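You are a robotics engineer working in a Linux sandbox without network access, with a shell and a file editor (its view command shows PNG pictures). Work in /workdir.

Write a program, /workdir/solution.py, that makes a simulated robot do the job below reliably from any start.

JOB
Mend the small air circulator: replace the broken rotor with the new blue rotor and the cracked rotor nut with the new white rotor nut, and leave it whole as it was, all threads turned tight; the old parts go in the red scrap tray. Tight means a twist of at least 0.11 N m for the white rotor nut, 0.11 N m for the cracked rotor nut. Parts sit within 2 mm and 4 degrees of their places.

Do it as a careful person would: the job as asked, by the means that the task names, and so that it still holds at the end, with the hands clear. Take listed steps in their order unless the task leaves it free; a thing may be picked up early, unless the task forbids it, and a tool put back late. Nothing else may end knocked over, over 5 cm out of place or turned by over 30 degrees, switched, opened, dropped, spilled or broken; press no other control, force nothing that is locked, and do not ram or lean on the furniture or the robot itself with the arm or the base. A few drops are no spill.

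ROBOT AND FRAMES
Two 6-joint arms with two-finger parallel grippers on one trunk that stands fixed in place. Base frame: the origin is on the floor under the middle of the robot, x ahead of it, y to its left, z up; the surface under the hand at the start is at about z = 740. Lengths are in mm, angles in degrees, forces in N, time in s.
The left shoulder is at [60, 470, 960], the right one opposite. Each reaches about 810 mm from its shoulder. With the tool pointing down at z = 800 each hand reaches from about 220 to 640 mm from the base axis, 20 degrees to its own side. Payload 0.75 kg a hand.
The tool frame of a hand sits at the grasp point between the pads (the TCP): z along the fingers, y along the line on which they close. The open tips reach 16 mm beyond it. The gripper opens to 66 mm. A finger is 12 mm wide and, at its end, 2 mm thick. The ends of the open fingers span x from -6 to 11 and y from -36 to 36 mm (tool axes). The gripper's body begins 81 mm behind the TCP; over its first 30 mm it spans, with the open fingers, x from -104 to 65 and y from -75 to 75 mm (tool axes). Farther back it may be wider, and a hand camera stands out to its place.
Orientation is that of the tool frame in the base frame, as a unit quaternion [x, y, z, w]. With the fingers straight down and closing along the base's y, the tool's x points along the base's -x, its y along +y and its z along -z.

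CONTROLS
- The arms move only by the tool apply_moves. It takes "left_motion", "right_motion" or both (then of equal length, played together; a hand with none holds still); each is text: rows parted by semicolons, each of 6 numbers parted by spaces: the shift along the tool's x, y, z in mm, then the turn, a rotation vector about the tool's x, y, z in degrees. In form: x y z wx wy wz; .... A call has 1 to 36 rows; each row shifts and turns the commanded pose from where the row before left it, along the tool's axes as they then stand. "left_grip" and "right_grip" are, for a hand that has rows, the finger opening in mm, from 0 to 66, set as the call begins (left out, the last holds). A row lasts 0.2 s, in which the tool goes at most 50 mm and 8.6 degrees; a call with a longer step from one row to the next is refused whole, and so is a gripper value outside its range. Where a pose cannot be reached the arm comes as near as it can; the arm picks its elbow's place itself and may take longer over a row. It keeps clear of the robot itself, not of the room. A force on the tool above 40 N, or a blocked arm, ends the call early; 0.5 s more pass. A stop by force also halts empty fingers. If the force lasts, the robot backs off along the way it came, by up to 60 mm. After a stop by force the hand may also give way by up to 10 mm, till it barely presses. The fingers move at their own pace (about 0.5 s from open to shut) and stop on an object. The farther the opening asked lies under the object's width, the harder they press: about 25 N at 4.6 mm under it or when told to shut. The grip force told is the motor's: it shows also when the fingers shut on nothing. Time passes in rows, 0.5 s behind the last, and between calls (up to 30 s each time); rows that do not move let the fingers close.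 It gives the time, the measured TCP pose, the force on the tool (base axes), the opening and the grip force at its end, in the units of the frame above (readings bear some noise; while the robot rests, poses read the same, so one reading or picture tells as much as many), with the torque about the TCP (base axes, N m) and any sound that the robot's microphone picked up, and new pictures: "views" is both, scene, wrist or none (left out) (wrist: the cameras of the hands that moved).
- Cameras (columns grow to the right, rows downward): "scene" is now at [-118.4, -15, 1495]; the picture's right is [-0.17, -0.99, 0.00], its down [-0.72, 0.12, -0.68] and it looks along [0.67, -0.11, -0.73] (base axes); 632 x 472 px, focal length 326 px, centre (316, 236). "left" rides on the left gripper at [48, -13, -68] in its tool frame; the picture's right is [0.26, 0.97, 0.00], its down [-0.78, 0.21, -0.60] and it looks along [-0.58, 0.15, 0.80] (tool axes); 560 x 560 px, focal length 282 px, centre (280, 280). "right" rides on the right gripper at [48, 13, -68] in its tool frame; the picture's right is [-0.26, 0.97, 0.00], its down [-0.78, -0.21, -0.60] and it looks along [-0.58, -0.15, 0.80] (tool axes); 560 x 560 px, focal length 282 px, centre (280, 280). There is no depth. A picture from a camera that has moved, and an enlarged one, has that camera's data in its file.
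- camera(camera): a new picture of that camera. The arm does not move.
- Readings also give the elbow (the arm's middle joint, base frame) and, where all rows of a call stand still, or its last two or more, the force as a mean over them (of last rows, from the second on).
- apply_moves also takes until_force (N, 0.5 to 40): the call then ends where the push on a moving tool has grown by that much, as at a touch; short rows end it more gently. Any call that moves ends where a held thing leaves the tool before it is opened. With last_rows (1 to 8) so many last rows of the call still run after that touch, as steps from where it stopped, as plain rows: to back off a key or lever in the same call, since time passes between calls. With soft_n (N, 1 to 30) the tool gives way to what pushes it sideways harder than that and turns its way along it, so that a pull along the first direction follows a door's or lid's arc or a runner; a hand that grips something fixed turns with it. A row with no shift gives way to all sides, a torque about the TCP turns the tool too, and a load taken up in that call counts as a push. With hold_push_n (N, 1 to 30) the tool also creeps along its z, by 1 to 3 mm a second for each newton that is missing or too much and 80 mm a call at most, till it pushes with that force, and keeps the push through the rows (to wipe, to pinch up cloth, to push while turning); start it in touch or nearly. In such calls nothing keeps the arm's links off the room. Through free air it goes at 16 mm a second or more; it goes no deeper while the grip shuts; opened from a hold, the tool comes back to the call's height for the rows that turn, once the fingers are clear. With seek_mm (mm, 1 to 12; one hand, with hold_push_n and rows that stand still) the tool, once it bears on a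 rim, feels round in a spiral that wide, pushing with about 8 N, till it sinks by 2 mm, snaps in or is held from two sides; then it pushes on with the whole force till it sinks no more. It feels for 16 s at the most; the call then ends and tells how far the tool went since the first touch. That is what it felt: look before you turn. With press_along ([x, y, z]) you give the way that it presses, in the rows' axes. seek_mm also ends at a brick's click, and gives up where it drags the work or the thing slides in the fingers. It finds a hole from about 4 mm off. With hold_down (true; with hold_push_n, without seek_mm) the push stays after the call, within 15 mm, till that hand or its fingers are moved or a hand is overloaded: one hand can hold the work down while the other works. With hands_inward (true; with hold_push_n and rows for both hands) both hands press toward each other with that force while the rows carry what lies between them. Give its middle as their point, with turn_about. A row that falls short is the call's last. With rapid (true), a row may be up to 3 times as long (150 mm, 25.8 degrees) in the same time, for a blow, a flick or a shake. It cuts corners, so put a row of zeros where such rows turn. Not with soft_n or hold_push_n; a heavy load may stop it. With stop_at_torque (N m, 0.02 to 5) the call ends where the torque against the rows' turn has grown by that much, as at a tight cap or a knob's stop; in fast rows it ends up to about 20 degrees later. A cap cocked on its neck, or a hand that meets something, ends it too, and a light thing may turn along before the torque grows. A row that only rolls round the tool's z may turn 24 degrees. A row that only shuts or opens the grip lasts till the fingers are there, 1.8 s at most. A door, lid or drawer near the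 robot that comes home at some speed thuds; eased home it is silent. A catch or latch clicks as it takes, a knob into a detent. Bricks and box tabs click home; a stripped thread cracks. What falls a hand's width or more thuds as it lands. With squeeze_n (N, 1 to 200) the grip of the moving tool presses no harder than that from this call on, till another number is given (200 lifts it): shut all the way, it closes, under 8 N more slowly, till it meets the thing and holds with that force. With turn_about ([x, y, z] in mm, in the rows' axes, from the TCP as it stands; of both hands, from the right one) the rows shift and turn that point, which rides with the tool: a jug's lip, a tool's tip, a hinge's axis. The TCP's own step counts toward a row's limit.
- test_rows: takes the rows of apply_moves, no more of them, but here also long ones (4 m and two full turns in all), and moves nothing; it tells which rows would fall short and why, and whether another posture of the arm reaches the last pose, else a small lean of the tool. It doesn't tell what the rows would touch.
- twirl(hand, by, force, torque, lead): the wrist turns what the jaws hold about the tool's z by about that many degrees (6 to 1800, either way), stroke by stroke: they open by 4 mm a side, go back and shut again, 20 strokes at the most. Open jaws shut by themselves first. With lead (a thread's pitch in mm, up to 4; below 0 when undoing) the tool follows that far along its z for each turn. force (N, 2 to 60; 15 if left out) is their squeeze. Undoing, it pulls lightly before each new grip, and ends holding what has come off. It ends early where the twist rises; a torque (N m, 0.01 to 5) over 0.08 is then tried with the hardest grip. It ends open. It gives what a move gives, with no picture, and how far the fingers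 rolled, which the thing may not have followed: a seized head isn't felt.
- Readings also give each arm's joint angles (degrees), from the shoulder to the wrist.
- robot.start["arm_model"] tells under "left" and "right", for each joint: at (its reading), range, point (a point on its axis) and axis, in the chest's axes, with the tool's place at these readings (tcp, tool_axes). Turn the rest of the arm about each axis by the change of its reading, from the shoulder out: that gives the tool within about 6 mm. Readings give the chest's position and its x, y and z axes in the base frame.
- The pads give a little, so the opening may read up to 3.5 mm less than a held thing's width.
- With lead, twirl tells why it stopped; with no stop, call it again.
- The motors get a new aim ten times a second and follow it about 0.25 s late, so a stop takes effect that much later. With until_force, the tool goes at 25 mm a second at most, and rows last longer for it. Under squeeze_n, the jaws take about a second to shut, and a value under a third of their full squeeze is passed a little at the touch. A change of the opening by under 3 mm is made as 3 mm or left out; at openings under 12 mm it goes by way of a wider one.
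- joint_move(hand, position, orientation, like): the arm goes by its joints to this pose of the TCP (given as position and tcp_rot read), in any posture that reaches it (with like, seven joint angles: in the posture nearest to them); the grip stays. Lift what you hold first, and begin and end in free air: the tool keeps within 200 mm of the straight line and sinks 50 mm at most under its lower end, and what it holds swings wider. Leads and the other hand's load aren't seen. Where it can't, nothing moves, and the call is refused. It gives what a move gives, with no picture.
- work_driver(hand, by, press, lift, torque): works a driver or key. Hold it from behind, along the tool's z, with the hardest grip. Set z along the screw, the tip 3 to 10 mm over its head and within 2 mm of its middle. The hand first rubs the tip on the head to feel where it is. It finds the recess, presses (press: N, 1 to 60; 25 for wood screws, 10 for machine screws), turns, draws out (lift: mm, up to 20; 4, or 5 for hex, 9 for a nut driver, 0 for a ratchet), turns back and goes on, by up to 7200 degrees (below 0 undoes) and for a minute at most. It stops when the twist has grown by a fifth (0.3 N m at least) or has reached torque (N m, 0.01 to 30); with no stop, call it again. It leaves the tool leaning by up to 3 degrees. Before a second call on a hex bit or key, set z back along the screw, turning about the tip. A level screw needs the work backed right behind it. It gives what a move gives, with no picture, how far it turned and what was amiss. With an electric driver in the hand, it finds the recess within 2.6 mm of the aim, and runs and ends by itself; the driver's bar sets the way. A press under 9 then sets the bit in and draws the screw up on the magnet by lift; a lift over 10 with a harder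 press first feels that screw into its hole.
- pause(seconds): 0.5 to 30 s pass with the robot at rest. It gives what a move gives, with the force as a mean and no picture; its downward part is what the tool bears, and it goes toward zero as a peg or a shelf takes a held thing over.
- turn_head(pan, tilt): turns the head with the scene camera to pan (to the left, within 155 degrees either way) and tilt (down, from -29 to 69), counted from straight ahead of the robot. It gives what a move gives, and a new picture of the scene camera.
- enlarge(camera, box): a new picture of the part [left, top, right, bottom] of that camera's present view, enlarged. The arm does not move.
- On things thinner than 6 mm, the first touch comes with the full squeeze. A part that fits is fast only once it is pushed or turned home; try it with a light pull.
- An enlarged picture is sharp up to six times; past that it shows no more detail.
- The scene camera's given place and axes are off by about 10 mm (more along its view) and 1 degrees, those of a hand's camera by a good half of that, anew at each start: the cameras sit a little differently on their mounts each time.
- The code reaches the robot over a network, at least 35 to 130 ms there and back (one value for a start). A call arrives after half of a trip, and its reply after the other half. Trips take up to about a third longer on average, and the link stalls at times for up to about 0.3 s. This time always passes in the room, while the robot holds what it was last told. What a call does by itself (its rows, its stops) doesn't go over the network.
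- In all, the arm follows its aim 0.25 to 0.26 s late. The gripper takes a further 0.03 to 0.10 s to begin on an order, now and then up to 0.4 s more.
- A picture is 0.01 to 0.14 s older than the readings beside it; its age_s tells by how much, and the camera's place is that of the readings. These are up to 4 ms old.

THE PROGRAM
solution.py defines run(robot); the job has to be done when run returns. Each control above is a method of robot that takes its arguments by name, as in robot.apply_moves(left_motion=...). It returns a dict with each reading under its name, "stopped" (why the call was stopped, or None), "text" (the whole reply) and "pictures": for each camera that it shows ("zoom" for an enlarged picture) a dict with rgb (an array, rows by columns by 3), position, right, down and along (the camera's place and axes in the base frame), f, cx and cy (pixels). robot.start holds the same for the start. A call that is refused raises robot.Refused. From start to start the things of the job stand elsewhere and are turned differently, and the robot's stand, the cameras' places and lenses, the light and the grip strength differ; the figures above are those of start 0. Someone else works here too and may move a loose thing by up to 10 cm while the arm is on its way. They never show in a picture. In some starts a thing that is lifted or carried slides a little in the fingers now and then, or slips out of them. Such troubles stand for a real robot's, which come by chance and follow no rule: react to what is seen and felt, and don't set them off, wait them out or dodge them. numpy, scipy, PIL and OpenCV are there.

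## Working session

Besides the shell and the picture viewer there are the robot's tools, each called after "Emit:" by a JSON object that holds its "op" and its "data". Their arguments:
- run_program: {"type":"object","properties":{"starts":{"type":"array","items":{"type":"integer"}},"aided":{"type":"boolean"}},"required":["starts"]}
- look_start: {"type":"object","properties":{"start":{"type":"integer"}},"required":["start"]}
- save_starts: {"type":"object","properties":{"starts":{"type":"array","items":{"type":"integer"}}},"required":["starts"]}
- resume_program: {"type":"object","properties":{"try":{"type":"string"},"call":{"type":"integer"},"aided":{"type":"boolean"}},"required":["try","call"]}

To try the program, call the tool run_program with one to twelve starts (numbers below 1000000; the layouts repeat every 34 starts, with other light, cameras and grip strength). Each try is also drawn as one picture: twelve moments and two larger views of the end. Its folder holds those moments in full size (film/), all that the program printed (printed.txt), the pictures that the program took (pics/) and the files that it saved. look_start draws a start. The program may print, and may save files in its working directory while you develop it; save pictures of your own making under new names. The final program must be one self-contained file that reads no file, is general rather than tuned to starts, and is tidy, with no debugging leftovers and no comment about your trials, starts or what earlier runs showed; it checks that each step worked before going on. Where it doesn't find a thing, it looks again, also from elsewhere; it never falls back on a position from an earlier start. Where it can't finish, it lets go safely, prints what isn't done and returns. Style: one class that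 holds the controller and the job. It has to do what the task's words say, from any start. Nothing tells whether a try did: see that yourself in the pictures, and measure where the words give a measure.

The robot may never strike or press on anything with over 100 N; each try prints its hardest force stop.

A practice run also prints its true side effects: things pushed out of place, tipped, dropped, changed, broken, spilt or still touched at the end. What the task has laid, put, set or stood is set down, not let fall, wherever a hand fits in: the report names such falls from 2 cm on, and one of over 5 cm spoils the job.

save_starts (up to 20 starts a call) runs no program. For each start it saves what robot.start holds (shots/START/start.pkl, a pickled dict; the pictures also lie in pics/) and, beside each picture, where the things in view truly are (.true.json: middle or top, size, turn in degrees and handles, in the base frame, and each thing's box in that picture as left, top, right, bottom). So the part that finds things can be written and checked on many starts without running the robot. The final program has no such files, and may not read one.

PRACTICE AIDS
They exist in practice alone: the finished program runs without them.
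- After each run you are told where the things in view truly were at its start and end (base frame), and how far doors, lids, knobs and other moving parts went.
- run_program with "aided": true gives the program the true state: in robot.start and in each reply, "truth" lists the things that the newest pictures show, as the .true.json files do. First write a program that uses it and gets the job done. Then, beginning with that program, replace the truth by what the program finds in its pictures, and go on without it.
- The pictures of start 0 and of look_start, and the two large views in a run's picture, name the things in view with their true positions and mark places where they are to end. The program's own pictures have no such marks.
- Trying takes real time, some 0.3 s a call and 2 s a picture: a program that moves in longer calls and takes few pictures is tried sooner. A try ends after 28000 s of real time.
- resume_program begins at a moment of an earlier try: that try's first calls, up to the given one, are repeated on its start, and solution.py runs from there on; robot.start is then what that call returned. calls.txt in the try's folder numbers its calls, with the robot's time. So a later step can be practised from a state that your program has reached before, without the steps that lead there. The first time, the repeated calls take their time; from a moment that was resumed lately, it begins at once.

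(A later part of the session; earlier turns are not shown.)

```bash
cd /workdir && sed -n 1,400p src/job.py
```

```text
    # ------------------------------------------------------------------ handling

    def approach(self, arm, part, heading, lean, roll=0):
        """Look at the part from just above, and bring the open fingers round it. Gives their pose there."""
        fitted = part.state == "fitted"
        for _ in range(3):
            place = part.pose[:3, 3]
            pose = self.grip_pose(part, place, heading, lean, roll)
            self.travel(arm, self.raised(arm, pose, pose[2, 3] + HOVER), grip=part.width + 14)
            if fitted and part not in self.pins:
                self.confirm(arm, self.rim)
            if not (part is self.guard and fitted or self.sight(arm, part, 7 if fitted else 30)):
                if part not in self.pins and (part.shaken or not fitted):
                    part.state = "fallen" if fitted or part.refuted else "missing"
                    part.refuted.append(place[:2])
                part.shaken = True
                raise Setback("the %s isn't where it was seen" % part.name)
            if norm(part.pose[:3, 3] - place) < 10:
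                break
        part.refuted.clear()
        pose = self.grip_pose(part, part.pose[:3, 3], heading, lean, roll)
        if part.level < 50 and self.clearance(arm, part, pose) < 2:
            raise Setback("there is no room for the hand at the %s" % part.name)
        self.close_in(arm, part, pose)
        return pose

    def close_in(self, arm, part, pose):
        if not (self.move(arm, pose) and self.centre(arm, self.pinch(part), carry(pose, self.pinch(part)))):
            raise Setback("the fingers met something on the way to the %s" % part.name)

    def seize(self, arm, part, pose):
        """Sink the open fingers to this pose or till they touch, and take the part: so deep, it may slide a little."""
        self.lower(arm, self.pinch(part), carry(pose, self.pinch(part)), 1)
        self.shut_on(arm, part)
        self.take_over(arm, part)

    def shut_on(self, arm, part):
        self.set_grip(arm, 0)
        if abs(arm.gap - part.width) > 3.2:
            self.set_grip(arm, part.width + 14)
            raise Setback("the fingers didn't close on the %s" % part.name)

    def take_over(self, arm, part):
        """Note that the part now rides with the hand, midway between the pads."""
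        part.in_hand = inv(self.tool(arm)) @ part.pose
        part.in_hand[1, 3] -= carry(part.in_hand, (part.grip + 5) * UP)[1]
        arm.held, part.state, part.shaken = part, "held", False

    def pick(self, arm, part, plan):
        height = part.entry + 15 if part.state == "fitted" else 15
        self.seize(arm, part, shifted(self.approach(arm, part, plan.headings[0], plan.lean), -part.room * UP))
        if part is self.guard and part.level > 50 and self.holds_fast(arm, 6):
            self.release(arm, "fitted", part.level)
            for pin in self.pins:
                pin.latched = None
            raise Setback("the guard is still held by a pin")
        self.lift(arm, height)

    def lift(self, arm, height):
        """Lift the part just taken, and draw it out if it lay under the fan's rim."""
        self.rise(arm, height)
        place, fan = arm.held.pose[:3, 3], self.bulk(arm.held)[:len(FAN_BULK)]
        overlap = (fan[:, 2] - norm(fan[:, :2] - place[:2], axis=1)).max() + arm.held.radius + 4
        if overlap > 0 and place[2] < 20:
            self.move(arm, shifted(self.tool(arm), 1.5 * overlap * along(bearing(place[:2] - fan[0, :2]))), free=False)

    def release(self, arm, state, level):
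        part, arm.held = arm.held, None
        pose = self.tool(arm) @ part.in_hand
        part.pose, part.level, part.state = upright(np.r_[pose[:2, 3], level], turn_of(pose)), level, state
        self.set_grip(arm, part.width + 14)
        self.follow_fan()
        self.rise(arm, part.height - part.grip + 10)

    def set_down(self, arm, target, heading):
        part = arm.held
        self.travel(arm, shifted(self.carry_pose(part, target, heading), 30 * UP))
        stands = (self.measure_hold(arm) or part is self.guard) and part not in self.pins
        self.move(arm, shifted(self.carry_pose(part, target, heading), -0.5 * UP), pace=10, free=False)
        self.release(arm, "loose" if stands else "fallen", target[2, 3])

    def land(self, arm, heading, offset=0):
        """Bring the held part over its seat and step it down till it is blocked. Yields its place from the mouth."""
        part = arm.held

        def over(height):
            place = self.seat_of(part) + offset + (part.entry + height) * UP
            return self.carry_pose(part, frame(place, self.fan.pose[:3, :3]), heading)

        self.travel(arm, over(24))
        if not self.measure_hold(arm):
            raise Setback("the %s isn't seen in the fingers" % part.name)
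        if part is self.new_nut:
            self.confirm(arm, self.rim, 8)
        elif part in self.pins:
            self.sight(arm, self.guard, 6)
        self.move(arm, over(12))
        foot, mouth = part.in_hand[:3, 3], self.seat_of(part) + part.entry * UP
        place, lag = carry(self.tool(arm), foot) - mouth, 0
        while lag < (4 if self.now[arm.name + "_wrist_force"][2] > 3.5 else 16) and not self.stop:
            yield place
            skew = turn_of(inv(self.fan.pose) @ self.tool(arm) @ part.in_hand) * (heading is None)
            self.glide(arm, foot, (place - offset) * (place[2] > 0), skew * (place[2] > 0))
            before, place = place, carry(self.tool(arm), foot) - mouth
            lag = max(0, lag + FINE_STEP - (before - place)[2])

    def insert(self, arm, heading):
        """Put the held part into its seat. Where it is blocked, come down anew on the likeliest untried spot."""
        part = arm.held
        spots = np.array([[x, y, 0] for x in range(-12, 13) for y in range(-12, 13)]) / 3
        odds = np.exp(-norm(spots, axis=1) ** 2 / 3.5)
        for _ in range(7):
            likeliest = spots[(np.exp(-norm(spots[:, None] - spots, axis=2) ** 4) @ odds).argmax()]
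            for place in self.land(arm, heading, likeliest):
                if place[2] < -part.bite - (6 if part in self.pins else 2.5):
                    break
            depth = -place[2]
            if part is self.new_nut and depth > -1:
                mouth = self.seat_of(part) + part.entry * UP
                depth = mouth[2] - self.lower(arm, part.in_hand[:3, 3], mouth + np.r_[place[:2], -4.5], 4)
            if depth > part.bite or part is self.new_nut and depth > -1 and self.holds_fast(arm):
                return
            odds *= 1 - 0.85 * np.exp(-norm((spots - place)[:, :2], axis=1) ** 4)
        raise Setback("the %s doesn't go into its place" % part.name)

    def pin_depths(self):
        """How deep in their holes the pins that hang in the held guard should be."""
        guard = inv(self.fan.pose) @ self.tool(self.right) @ self.guard.in_hand
        return self.guard.seat[2] + self.guard.entry - carry(guard, LUGS)[:, 2]

    def pin_patches(self):
        """How the pins in the held guard look from the hand: the log of their brightness, on a dark ground."""
        view = self.look(self.right)
        view.pose, view.hidden = inv(self.tool(self.right) @ self.guard.in_hand) @ view.pose, 0 * view.hidden
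        patches = [self.level_view(view, lug + 17 * UP, 24, 0.5) for lug in LUGS]
        return np.array([shown * (colours @ [1, 0, -1.8, 0] > 0.06) * (4 + np.log(colours[..., 0] + 0.05))
                         for colours, shown, _ in patches])

    def pins_enter(self):
        """Step the guard down till both pins are well into their holes. Tells whether they still hang as they did."""
        hanging, checked = None, 1.3
        for _ in self.land(self.right, None):
            depths = self.pin_depths()
            if hanging is None:
                hanging = self.pin_patches()
                if not hanging.any((1, 2)).all():
                    raise Setback("a pin is missing from the guard")
            elif depths.max() > checked + 0.5:
                patches, checked = self.pin_patches(), depths.max()
                changed, covered = np.abs(patches - hanging) > 0.25, patches + hanging > 0
                if (changed.sum((1, 2)) > covered.sum((1, 2)) / 3 + 10).any():
                    break
                if depths.min() > 2.8:
                    return True
        return False

    def land_guard(self):
        """Lower the guard onto the fan. A pin left beside its hole would topple, so draw back from any such landing."""
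        arm, guard = self.right, self.guard
        for _ in range(8):
            if self.pins_enter():
                foot = guard.in_hand[:3, 3]
                goal = np.r_[carry(self.tool(arm), foot)[:2], self.seat_of(guard)[2] - 2]
                self.lower(arm, foot, goal, 3)
                if self.pin_depths().min() < guard.entry - 1.5:
                    self.rock(arm, 1.5)
                    self.lower(arm, foot, goal, 4)
                if self.pin_depths().min() > guard.bite:
                    return
        raise Setback("the guard doesn't go into its place")

    def holds_fast(self, arm, force=4):
        """Pull lightly on the held part. Tells whether it stayed; otherwise the hand is a little higher now."""
        foot = arm.held.in_hand[:3, 3]
        low = carry(self.tool(arm), foot)
        for pull in range(0, force + 1, 2):
            self.creep(arm, foot, low + 5 * UP, -pull)
            if carry(self.tool(arm), foot)[2] > low[2] + 2.8:
                return False
        self.relax(arm)
        return True

    def need(self, arm, part, places, leans=range(0, 51, 5)):
        plan = self.plan(arm, part, places, leans)
        if plan is None:
            raise Setback("the %s hand finds no way to hold the %s" % (arm.name, part.name))
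        self.park(self.other(arm))
        return plan

    def carry_to(self, arm, part, place):
        """Pick the part up unless it is in the hand. Gives the heading for holding it at the place."""
        if arm.held is not part:
            plan = self.need(arm, part, [part.pose[:3, 3], place])
            part.lean = plan.lean
            self.pick(arm, part, plan)
        return self.need(arm, part, [place], [part.lean]).headings[0]

    def bring_within_reach(self, arm, part, place, leans):
        """Have a part stand where this arm can pick it up for the place, moving it with either arm if need be."""
        if arm.held is not part and not self.plan(arm, part, [part.pose[:3, 3], place], leans):
            self.set_aside(self.way_to(part, self.handiest), part)
            self.retrieve(part)
        self.put_fan_back()

    def way_to(self, part, planner):
        """What the planner gives for a part, after the open fan has been slid out of the way if need be."""
        if not planner(part) and self.guard.state != "fitted" and part.pose[2, 3] < 30:
            place = self.place_for_fan(part, planner)
            if place is not None:
                self.fan_home = self.fan.pose[:3, 3] if self.fan_home is None else self.fan_home
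                self.slide_fan(place)
        way = planner(part)
        if not way:
            raise Setback("neither hand can get at the %s" % part.name)
        return way

    def slide_fan(self, place):
        """Slide the open fan on its board by the rim, till it is seen near the place."""
        arm = self.right
        for _ in range(3):
            self.survey()
            shift = (place - self.fan.pose[:3, 3]) * [1, 1, 0]
            if abs(shift @ along(self.azimuth(arm, place))) < 15:
                return
            self.travel(arm, shifted(self.rim_grip(), 25 * UP), grip=self.rim.width + 28)
            self.close_in(arm, self.rim, self.rim_grip())
            self.shut_on(arm, self.rim)
            self.move(arm, shifted(self.tool(arm), shift + 8 * along(bearing(shift))), pace=5, free=False)
            self.fan.pose = shifted(self.fan.pose, shift)
            self.let_go(self.rim)
        raise Setback("the fan doesn't slide on its board")

    def put_fan_back(self):
        if self.fan_home is not None:
            self.slide_fan(self.fan_home)
            self.fan_home = None

    def set_aside(self, arm, part):
        """Set a part down: the guard on its next rest, any other where the hands reach it. A pin is laid flat."""
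        if part in self.pins:
            self.hold_anyhow(part, part.lean - np.copysign(80, part.lean))
        spot = next(self.rests) if part is self.guard else self.free_spot(arm, part)
        heading = self.carry_to(arm, part, spot)
        if part is self.guard:
            if self.tool(arm)[1, 3] > GUARD_GATE[1]:
                self.travel(arm, self.carry_pose(part, frame(self.fan.pose[:3, 3] + GUARD_GATE), None))
            self.skim(spot)
        self.set_down(arm, frame(spot), None if part is self.guard else heading)

    def hold_anyhow(self, part, lean):
        """Have a small part set down with the hand near this lean, whichever way up that leaves it."""
        part.lean = np.clip(lean, -30, 45)
        part.in_hand = inv(self.grip_pose(self.new_nut, 0, 0, part.lean))

    def skim(self, place):
        """Beside the fan, carry the guard low: a long fall would throw its loose pins out."""
        arm, guard = self.right, self.guard
        self.rise(arm, GUARD_GATE[2] - carry(self.tool(arm), guard.in_hand[:3, 3])[2])
        self.move(arm, self.carry_pose(guard, frame(np.r_[place[:2], GUARD_GATE[2]]), None))

    # ------------------------------------------------------------------ fallen parts

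    def retrieve(self, part):
        """Find a part that is missing. One that has fallen is stood up again; a pin goes back into the guard."""
        if part.state == "missing":
            self.search(part)
        for _ in range(5):
            if part.state != "fallen" or len(part.refuted) > 6:
                break
            seen = self.examine(part)
            if part in self.pins and self.under_guard(part, seen):
                self.set_aside(self.right, self.guard)
            elif seen:
                part.state = self.state_of(part)
                if part.state == "fallen":
                    self.stand_up(part)
        if part.state == "fallen":
            raise Setback("the fallen %s %s" % (part.name, "isn't found" if part.refuted else "doesn't stand up"))

    def under_guard(self, pin, seen):
        """Whether the resting guard covers a fallen pin, or may be what hides it."""
        middle = carry(inv(self.guard.pose) @ pin.pose, pin.core * UP * seen)
        return norm(middle[:2]) < 92 and middle[2] < 14 or len(pin.refuted) in (3, 5)

    def state_of(self, part):
        """What has become of a fallen part, by the pose in which it was seen."""
        place, middle = part.pose[:3, 3], carry(part.pose, part.core * UP)
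        if part in (self.old_nut, self.old_rotor) and self.beside_tray(middle) < -0.8 * part.radius and middle[2] < 30:
            return "scrapped"
        if tilt_of(part.pose) > (25 if part.radius < 20 else 3):
            return "fallen"
        if part is self.old_nut and norm((place - self.seat_of(part))[:2]) < 3:
            part.proud = np.clip(place[2] - part.seat[2], 1, THREAD_LENGTH)
            return "fitted"
        return "loose" if abs(place[2] - part.level) < 4 and part not in (self.guard, *self.pins) else "fallen"

    def stand_up(self, part):
        """Pick a part up however it lies. Unless it can go to its place so, set it down to be had more easily."""
        arm, part.lean, pose = self.way_to(part, self.plan_fallen)
        part.shaken = True
        self.park(self.other(arm))
        self.travel(arm, pose @ frame(-2 * HOVER * UP), grip=part.width + 14)
        self.close_in(arm, part, pose)
        self.seize(arm, part, pose)
        if part is self.guard and part.in_hand[1, 1] < 0:
            part.in_hand = part.in_hand @ upright(0, 180)
        self.lift(arm, 25)
        goes_in = part in self.pins and arm is self.right and abs(part.lean) <= PIN_LEAN
        if goes_in and self.plan(arm, part, [self.seat_of(part)], [part.lean]):
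            self.insert(arm, self.carry_to(arm, part, self.seat_of(part)))
            self.release(arm, "fitted", part.level)
        elif part.radius > 20 or part in self.pins:
            self.set_aside(arm, part)
        elif arm is self.left is self.taker(part):
            self.hold_anyhow(part, 0)
        else:
            self.hold_anyhow(part, part.lean)
            self.set_aside(arm, part)
            part.state = "fallen"

    def check_pins(self):
        """See whether the guard on its rest has both pins, and put back any that fell out."""
        arm, guard = self.right, self.guard
        for _ in range(5):
            self.travel(arm, self.outlook(arm, guard.pose[:3, 3], 0, 0, 150), grip=66)
            view = self.look(arm)
            for span in (20, 7):
                if not self.locate(view, guard, 30):
                    guard.state = "fallen"
                    raise Setback("the guard isn't seen on its rest")
                for pin in self.pins:
                    if self.blob_map(view, RED, self.seat_of(pin) + 20 * UP, 8, span, 1)[0].max() > 0.1:
                        pin.state = "fitted"
                    elif pin.state == "fitted":
                        pin.state, pin.pose = "fallen", guard.pose
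            if all(pin.state == "fitted" for pin in self.pins):
                return
            self.retrieve(next(pin for pin in self.pins if pin.state != "fitted"))
        raise Setback("a guard pin doesn't stay in its lug")

    # ------------------------------------------------------------------ turning

    def stand_over(self, part, roll):
        """Bring the open right hand round a part on the fan's axis, as upright as the reach allows."""
        heading = self.azimuth(self.right, part.pose[:3, 3])
        part.lean = self.least_lean(part, heading, 15)
        self.park(self.left)
        self.approach(self.right, part, heading, part.lean, roll)

    def twist(self, part, roll, push=0, pace=21):
        """Roll the right hand to this angle from its arm's bearing, while it pushes down on the part."""
        arm = self.right
        path = np.linspace(arm.q, np.r_[arm.q[:5], -roll], int(abs(roll + arm.q[5]) / pace) + 2)
        self.follow(arm, [arm.q] * (2 if push else 0) + list(path), wound=self.winding(arm, self.pinch(part), push),
                    rapid=True)
        if self.stop and "left the tool" not in self.stop:
            raise Setback("the hand was stopped at the %s" % part.name)

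    def let_go(self, part):
        self.relax(self.right)
        self.set_grip(self.right, part.width + 14)

    def wrench(self, part, turn, push):
        """Turn a part on the fan's axis while pushing down on it. Gives how far the fan turned along."""
        before = turn_of(self.fan.pose)
        self.stand_over(part, -turn / 2)
        self.shut_on(self.right, part)
        self.twist(part, turn / 2, push, pace=4)
        self.let_go(part)
        self.fan.pose = self.fan.pose @ upright(0, turn / 2)
        self.survey()
        return wrapped(turn_of(self.fan.pose) - before)

    def turn_fan_back(self):
        """Turn the closed fan by the guard's hub to how it stood; should the hub slip, bear some of its weight."""
        for pull in (1, 2, 3, 4):
            turn = turn_of(self.fan.pose)
            if abs(turn) > 12:
                self.wrench(self.guard, -turn, -pull)
        if abs(turn_of(self.fan.pose)) > 25:
            raise Setback("the fan doesn't turn back on its board")

    def swing_back(self, nut, roll):
        """Let go of the nut, turn the open hand back and centre it for the next stroke."""
        arm, point = self.right, self.pinch(nut)
        self.let_go(nut)
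        self.twist(nut, roll)
        if not self.sight(arm, self.rim, 6):
            self.confirm(arm, self.rim, 24)
        if not self.centre(arm, point, carry(self.grip_pose(nut, nut.pose[:3, 3], 0, nut.lean), point)):
            raise Setback("the hand doesn't come to rest round the %s" % nut.name)

    def follow_thread(self, nut, turn):
        nut.proud = np.clip(nut.proud + turn / 360 * THREAD_PITCH, 0, THREAD_LENGTH)
        self.follow_fan()

    def unscrew(self):
        arm, nut = self.right, self.old_nut
        self.survey()
```

```bash
cd /workdir && sed -n 400,760p src/job.py
```

```text
        self.survey()
        for push in (10, 16, 22) if nut.proud == 0 else ():
            turned = self.wrench(nut, 28, push)
            if turned < 8:
                break
            self.wrench(nut, -turned, 0)
        self.stand_over(nut, -STROKE)
        turns = nut.proud / THREAD_PITCH
        while turns < 2 * THREAD_LENGTH / THREAD_PITCH:
            self.shut_on(arm, nut)
            self.twist(nut, STROKE, 8)
            self.follow_thread(nut, 2 * STROKE)
            turns += STROKE / 180
            if turns > THREAD_LENGTH / THREAD_PITCH + 0.7 and self.comes_off(nut):
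                return
            self.swing_back(nut, -STROKE)
        raise Setback("the cracked nut doesn't come off")

    def comes_off(self, nut):
        """Lift the gripped nut a little, and keep it if the fan stays behind."""
        arm, low = self.right, self.tool(self.right)
        self.take_over(arm, nut)
        for _ in range(3):
            self.rise(arm, 9)
            if self.tool(arm)[2, 3] > low[2, 3] + 5 and self.sight(arm, self.rim, 4):
                nut.lean, nut.in_hand = 0, frame(nut.in_hand[:3, 3], aim(0, 0)[:3, :3])
                self.rise(arm, 12)
                return True
        self.move(arm, low, free=False)
        arm.held, nut.state = None, "fitted"
        return False

    def screw_on(self):
        """Run the white nut down till its twist shows it tight, and find it tight again under a new grip."""
        arm, nut = self.right, self.new_nut
        self.survey()
        self.stand_over(nut, STROKE)
        tight = False
        for _ in range(14):
            self.shut_on(arm, nut)
            if nut.proud - STROKE / 180 * THREAD_PITCH > 0.5:
                self.turn_down(nut, STROKE, -STROKE, 21)
            else:
                was_tight = tight
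                end, tight = self.feel_down(nut, 3 if tight else 10)
                if was_tight and tight and STROKE - end < 40:
                    self.let_go(nut)
                    return
            self.swing_back(nut, STROKE)
        raise Setback("the white nut doesn't get tight")

    def turn_down(self, nut, start, end, pace):
        """Turn the nut on with the fan pressed down. Gives its twist beyond the wrist's usual friction."""
        self.twist(nut, end, 10, pace)
        self.follow_thread(nut, end - start)
        self.twists.append(self.now["right_ft_torque"][2])
        return self.twists[-1] - np.median(self.twists)

    def feel_down(self, nut, step):
        """Make a stroke in short steps till the twist is high, or stays raised as the fan slips.

        Gives the last roll, and whether that happened.
        """
        roll, raised = STROKE, 0
        start = self.tool(self.right)
        while roll - step >= -STROKE and norm((self.tool(self.right) - start)[:2, 3]) < 7:
            twist = self.turn_down(nut, roll, roll - step, 8)
            roll, raised = roll - step, raised + step if twist > TIGHT else 0
            if twist > 1.8 * TIGHT or raised > 22:
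                return roll, True
            step = 3.5 if twist > 0.6 * TIGHT else min(2 * step, 10)
        return roll, False

    # ------------------------------------------------------------------ the steps

    def prepare(self):
        for arm in self.arms:
            self.park(arm)
        if not self.right.views:
            self.find_fan()
            self.calibrate(self.right, RIGHT_OUTLOOKS)
            self.park(self.right)
        if not self.left.views:
            self.calibrate(self.left, LEFT_OUTLOOKS)
        for thing in (self.new_nut, self.new_rotor, self.tray):
            self.search(thing)

    def loosen_pin(self, pin):
        """Draw a pin out of its catch, and leave it standing in the guard's lug to ride along."""
        for _ in range(3 if pin.latched is not False else 0):
            self.pry_pin(pin)
            if not pin.latched:
                pin.latched = False
                return
        if pin.latched:
            raise Setback("the guard pin doesn't come loose")

    def pry_pin(self, pin):
        """Grip the pin with the fingertips on the lug and lean the hand back, so that they lever it out.

        That force stays within the fan, which a pull would tip.
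        """
        arm, point, place, heading = self.right, self.pinch(pin), self.seat_of(pin), turn_of(self.fan.pose)
        if self.least_lean(pin, heading) > 3:
            heading += np.copysign(45, self.azimuth(arm, place) - heading)
        self.park(self.left)
        self.approach(arm, pin, heading, self.least_lean(pin, heading))
        self.set_grip(arm, pin.width + 4)
        self.lower(arm, point, np.r_[pin.pose[:2, 3], pin.level + 13], 4)
        self.shut_on(arm, pin)
        start, pivot, leaned = self.tool(arm), carry(self.tool(arm), point), 0
        for loose in (not pin.latched for _ in range(6)):
            self.lean_over(start, pivot, heading, leaned + np.array([1.3, 2.7, 4]), self.winding(arm, point, 5))
            leaned += 4
            if loose and (leaned > 12 or pin.latched is False):
                break
        low = carry(self.tool(arm), point)
        for pull in (0, 2):
            if not pin.latched and carry(self.tool(arm), point)[2] < low[2] + 0.8:
                self.creep(arm, point, low + 2 * UP, -pull)
        self.lower(arm, point, low + 2.5 * UP, 2)
        self.relax(arm)
        self.set_grip(arm, pin.width + 10)
        if norm(carry(self.tool(arm), point)[:2] - low[:2]) > 2.5:
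            self.settle(arm, point, low + 1.5 * UP, 1.5, 3)
        self.rise(arm, 20)

    def lean_over(self, start, pivot, heading, angles, wound):
        """Lean the right hand from its starting pose through these angles, about a pivot."""
        arm = self.right
        path = [self.joints_for(arm, frame(pivot, spin(along(heading - 90) * angle)) @ shifted(start, -pivot))
                for angle in angles]
        self.follow(arm, [arm.q] + [q for q in path if q is not None], wound=wound)

    def lay_guard_aside(self):
        if self.guard.state == "fitted":
            for pin in self.pins:
                self.loosen_pin(pin)
            self.survey()
            self.set_aside(self.right, self.guard)
        self.retrieve(self.guard)
        self.check_pins()

    def scrap(self, part, offset):
        """Lay an old part in the tray with the left hand, and see that it is there."""
        arm = self.left
        self.retrieve(part)
        if part is self.old_nut and part.state == "fitted":
            self.unscrew()
            self.set_aside(self.right, part)
            self.retrieve(part)
        if part.state != "scrapped":
            self.bring_within_reach(arm, part, carry(self.tray.pose, offset), range(0, 36, 5))
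            heading = self.carry_to(arm, part, carry(self.tray.pose, offset))
            self.travel(arm, self.raised(arm, self.carry_pose(part, self.tray.pose @ frame(offset), heading), 150))
            self.find_tray()
            self.set_down(arm, self.tray.pose @ frame(offset), heading)
            part.state = "scrapped"
        self.check_tray([part])

    def find_tray(self):
        for _ in range(2):
            view = self.overview()
            if self.locate(view, self.tray, 110):
                return view
            self.search(self.tray)
        raise Setback("the scrap tray isn't seen clearly")

    def check_tray(self, parts):
        self.park(self.left)
        view = self.find_tray()
        for part in parts:
            score, places = self.tint_map(view, part, self.tray.pose[:3, 3], 140)
            best = np.unravel_index(score.argmax(), score.shape)
            if score[best] < 0.15 or self.beside_tray(places[best]) > -8:
                part.state = "fallen"
                raise Setback("the %s isn't seen in the tray" % part.name)

    def fit_rotor(self):
        """The rotor in the hand hides the fan, so the fan is measured first."""
        arm, rotor = self.right, self.new_rotor
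        self.retrieve(rotor)
        self.bring_within_reach(arm, rotor, self.seat_of(rotor), range(0, 21, 5))
        self.survey()
        heading = self.carry_to(arm, rotor, self.seat_of(rotor))
        self.insert(arm, heading)
        self.move(arm, self.carry_pose(rotor, frame(self.seat_of(rotor)), heading), pace=6, free=False)
        self.release(arm, "fitted", rotor.seat[2])
        self.check_seat(rotor)

    def check_seat(self, part):
        """Look from above the fan whether the part sits right down in its place."""
        self.survey()
        part.shaken = not self.sight(self.right, part, 4) or norm(part.pose[:3, 3] - self.seat_of(part)) > 3
        if part.shaken:
            raise Setback("the %s isn't seen sitting in its place" % part.name)

    def fit_nut(self):
        if self.new_nut.state != "fitted":
            self.start_nut()
        self.screw_on()
        self.check_seat(self.new_nut)

    def start_nut(self):
        arm, nut = self.right, self.new_nut
        self.retrieve(nut)
        self.bring_within_reach(arm, nut, self.seat_of(nut), range(0, 21, 5))
        heading = self.carry_to(arm, nut, self.seat_of(nut))
        for _ in range(3):
            self.insert(arm, heading)
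            foot = nut.in_hand[:3, 3]
            axis = frame(carry(self.tool(arm), foot))
            turned = axis @ upright(0, -30) @ inv(axis) @ self.tool(arm)
            self.move(arm, turned, free=False, wound=self.winding(arm, foot, 6))
            if self.holds_fast(arm):
                nut.proud = THREAD_LENGTH
                self.release(arm, "fitted", nut.seat[2])
                return
        raise Setback("the white nut doesn't take the thread")

    def fit_guard(self):
        """The guard in the hand hides the fan, so the fan is measured first."""
        arm, guard = self.right, self.guard
        self.lay_guard_aside()
        self.put_fan_back()
        self.survey()
        self.carry_to(arm, guard, self.seat_of(guard))
        self.skim(self.fan.pose[:3, 3] + GUARD_GATE)
        self.land_guard()
        self.relax(arm)
        self.release(arm, "fitted", guard.seat[2])
        self.check_seat(guard)
        for pin in self.pins:
            if not self.sight(arm, pin, 4):
                self.inspect_pin(pin)

    def fasten_guard(self):
        for _ in range(2):
            for pin in self.pins[::-1]:
                if not pin.latched:
                    self.press_pin(pin)
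            self.turn_fan_back()

    def inspect_pin(self, pin):
        """Bring the open right hand over a pin, and measure it where it stands in its lug."""
        arm = self.right
        plan = self.need(arm, pin, [self.seat_of(pin)])
        pose = aim(self.seat_of(pin) + pin.height * UP, plan.headings[0], plan.lean) @ frame(-FINGERTIP)
        self.travel(arm, self.raised(arm, pose, pose[2, 3] + 14), grip=pin.width + 14)
        self.confirm(arm, pin, 7)

    def press_pin(self, pin):
        """Press the pin with the shut fingertips till its catch is heard, or it bears more than any catch would."""
        arm, top, tip = self.right, self.seat_of(pin) + 24.5 * UP, FINGERTIP
        self.inspect_pin(pin)
        self.set_grip(arm, 0)
        self.settle(arm, tip, pin.pose[:3, 3] + 30 * UP, 1, 5)
        for force in (8, 16, 26):
            if not pin.latched:
                height = self.lower(arm, tip, np.r_[pin.pose[:2, 3], top[2] - 4], force)
                bears = force > 20 and self.now["right_wrist_force"][2] > 15
                pin.latched = pin.latched or bears and height < top[2] + 2
        self.relax(arm)
        self.rise(arm, 20)
        if not pin.latched:
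            raise Setback("the guard pin doesn't snap home")

    def check_all(self):
        """Look once more at the closed fan and the tray, and bring the hands clear."""
        for part, offset in self.scrap_places():
            if part.state != "scrapped":
                self.scrap(part, offset)
        self.check_seat(self.guard)
        self.park(self.right)
        self.check_tray([self.old_nut, self.old_rotor])

    def scrap_places(self):
        return [(self.old_nut, [-75, 0, TRAY_FLOOR]), (self.old_rotor, [30, 0, TRAY_FLOOR])]

    def steps(self):
        return [("finding the fan and the parts", self.prepare),
                ("taking off the guard", self.lay_guard_aside),
                *[("putting the %s in the tray" % part.name, partial(self.scrap, part, offset))
                  for part, offset in self.scrap_places()],
                ("fitting the blue rotor", self.fit_rotor),
                ("screwing the white nut on tight", self.fit_nut),
                ("fitting the guard", self.fit_guard),
                ("pressing the guard pins home", self.fasten_guard),
                ("checking the work", self.check_all)]

    # ------------------------------------------------------------------ the job

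    def withdraw(self):
        """Stop pressing and bring both hands clear of the work."""
        for arm in self.arms:
            if self.tool(arm)[2, 3] < 150:
                self.relax(arm)
                if not arm.held and arm.gap > 5:
                    self.set_grip(arm, min(arm.gap + 5, 66))
                self.rise(arm, 40)
        for arm in self.arms:
            self.park(arm)

    def recover(self):
        """After a setback, draw back, empty the hands and see whether the fan still stands where it did."""
        for arm in self.arms:
            arm.sag, arm.friction = arm.sag * (SAG != 0), FRICTION
        self.withdraw()
        if self.right.views:
            before = self.fan.pose
            if self.locate(self.overview(), self.rim, 110) and norm((self.fan.pose - before)[:2, 3]) < 8:
                self.fan.pose = before
                self.follow_fan()
            for arm in self.arms:
                if arm.held:
                    self.set_aside(arm, arm.held)
            if self.guard.state != "fallen":
                self.survey()

    def attempt(self, name, step):
        for tries in range(8):
            try:
                if tries:
                    self.recover()
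                step()
                return True
            except (Setback, ValueError, cv2.error) as setback:
                print("While %s: %s." % (name, setback))
        return False

    def give_up(self):
        """Set down whatever is in the hands, and bring them clear."""
        with suppress(Setback):
            self.withdraw()
        for arm in self.arms:
            for _ in range(3):
                with suppress(Setback):
                    if arm.held:
                        self.set_aside(arm, arm.held)
            with suppress(Setback):
                self.park(arm)

    def run(self):
        steps = self.steps()
        for k, (name, step) in enumerate(steps):
            if not self.attempt(name, step):
                self.give_up()
                print("Not done: %s." % "; ".join(name for name, _ in steps[k:]))
                return
        print("The air circulator is mended.")
```

```bash
cd /workdir && cat dev/res.py && wc -l dev/tail.py && grep -n "def \|^class" dev/tail.py | head -70 && cat sum.sh f.sh && for s in 345 350 340 360; do grep '== dump' runs/101_start$s/out.txt | tail -3; done; cat dev/t_room.py
```

```text
import glob
def resume(s):
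    """find the dump that matches this moment"""
    if s.now['t']<1: return 0
    L=[]
    for f in sorted(glob.glob('/workdir/runs/*/s[01]*.pkl'))[::-1]:
        d=pickle.load(open(f,'rb'));L.append((abs(d['arms'][1]['q']-s.right.q).max()+abs(d['arms'][0]['q']-s.left.q).max(),len(L),f))
    e,_,f=min(L);print('resumed',f[14:],e)
    if e>2: raise Exception('no dump')
    load(s,f[14:-4]);s.mid='_r' in f[-12:];return int(f[-6:-4])
166 dev/tail.py
4:class Logged:
5:    def __init__(self, robot):
8:    def _strip(self,r):
12:    def n(self): return self.base+len(self.log)-1
13:    def __getattr__(self,n):
15:        def g(**k):
22:    def save(self): pickle.dump(self.log,open('log.pkl','wb'))
23:def things(s): return [s.fan,s.tray,*s.parts]
24:def dump(s,name='state'):
29:def load(s,f):
36:def truth(s,name,near=None):
40:def tr(s,*names):
42:def ps(P): return '%s y%.1f t%.1f'%(P[:3,3],turn_of(P),np.degrees(np.arccos(min(1,P[2,2]))))
43:def st(s,a,p=np.zeros(3)):
45:def overlay(s,V,part,P):
53:def spy(s,verbose=True):
55:    def match(view,relative,shape,*a,**k):
57:    def show():
59:    def save(tag):
66:    def locate(view,thing,span):
71:    def measure_hold(arm):
74:    def sight_scene(arm,view,share):
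76:    def search(t):
78:    def plan(arm,part,places,leans=range(0,51,5)):
80:    def approach(arm,part,heading,lean,roll=0):
82:    def shut_on(arm,part):
86:    def creep(arm,point,goal,push=0,sticky=1):
93:    def lower(arm,point,level,force):
96:    def settle(arm,point,goal,slack,*a):
100:    def twist(nut,end,push=0,pace=21):
105:    def let_go(part):
108:    def tint_map(view,t,centre,span):
112:    def land(arm,heading,offset=0):
121:    def pin_patches():
127:    def lose(arm):
129:    def look_round(place,part):
135:    def match_views(views,part,pose):
137:    def examine(part):
144:    def plan_fallen(part):
150:def go(s,first=0,last=99,park=1):
153:        def noisy():
160:def run(robot):
#!/bin/bash
# sum.sh batch : one line per trouble
for d in /workdir/runs/$1_*; do echo "=== ${d##*/} $(grep '^##' $d/out.txt | tail -1) $(grep '^== dump' $d/out.txt | tail -1 | cut -d' ' -f3-)"; awk '/^##/{k=$2} /^While|STOP|GAVE|Error|LOSE|NOLOC|NOHOLD|thud|crack[^e]/{print "  ["k"]",$0}' $d/out.txt | sed 's/  */ /g; s/\[ /[/g' | cut -c1-${2:-150} | head -${3:-14}; done
#!/bin/bash
# f.sh run from to [width]
echo "=== $1"; sed 's/lag \[[^]]*\]//; s/  */ /g; s/\[ /[/g; s/\(\.[0-9]\)[0-9]\{5,\}/\1/g' /workdir/runs/$1/out.txt | awk "/^## $2 /{p=1} /^## $3 /{p=0} p" | cut -c1-${4:-170}
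== dump s07 call 789 t 1267.7
== dump s08 call 829 t 1317.8
== dump s09 call 837 t 1328.9
== dump s07 call 741 t 1250.0
== dump s08 call 783 t 1306.2
== dump s09 call 791 t 1317.6
== dump s07 call 979 t 1605.9
== dump s08 call 1021 t 1659.7
== dump s09 call 1029 t 1670.1
== dump s07 call 910 t 1628.5
== dump s08 call 948 t 1678.8
== dump s09 call 956 t 1691.0
__name__='x'
exec(open('/workdir/dev/t_reach.py').read())
import re,ast
which=sys.argv[1]
for l in open('/tmp/%s.txt'%which):
    m=re.search(r'^(\d+) .* (\[\[.*\]\])$',l)
    if not m: continue
    i=int(m[1]);o=''
    for p in ast.literal_eval(m[2]):
        s=setup(i);part=s.new_rotor if which=='r' else s.new_nut
        if which=='n': s.new_rotor.state='fitted'
        part.pose=upright(np.r_[p,0.]);t=time.time()
        def slide(p): s.fan.pose=frame(p)
        s.slide_fan=slide
        try: s.way_to(part,s.handiest);raise Setback('')
        except Setback as e: o+=' %s:%s'%(p,'NO' if 'neither' in str(e) else '%d@%d %s'%(norm(s.fan.pose[:2,3])+.5,bearing(s.fan.pose[:2,3]),ok(s,part)))+' %.0fs'%(time.time()-t)
    print(i,s.origin[:2],o,flush=True)
```

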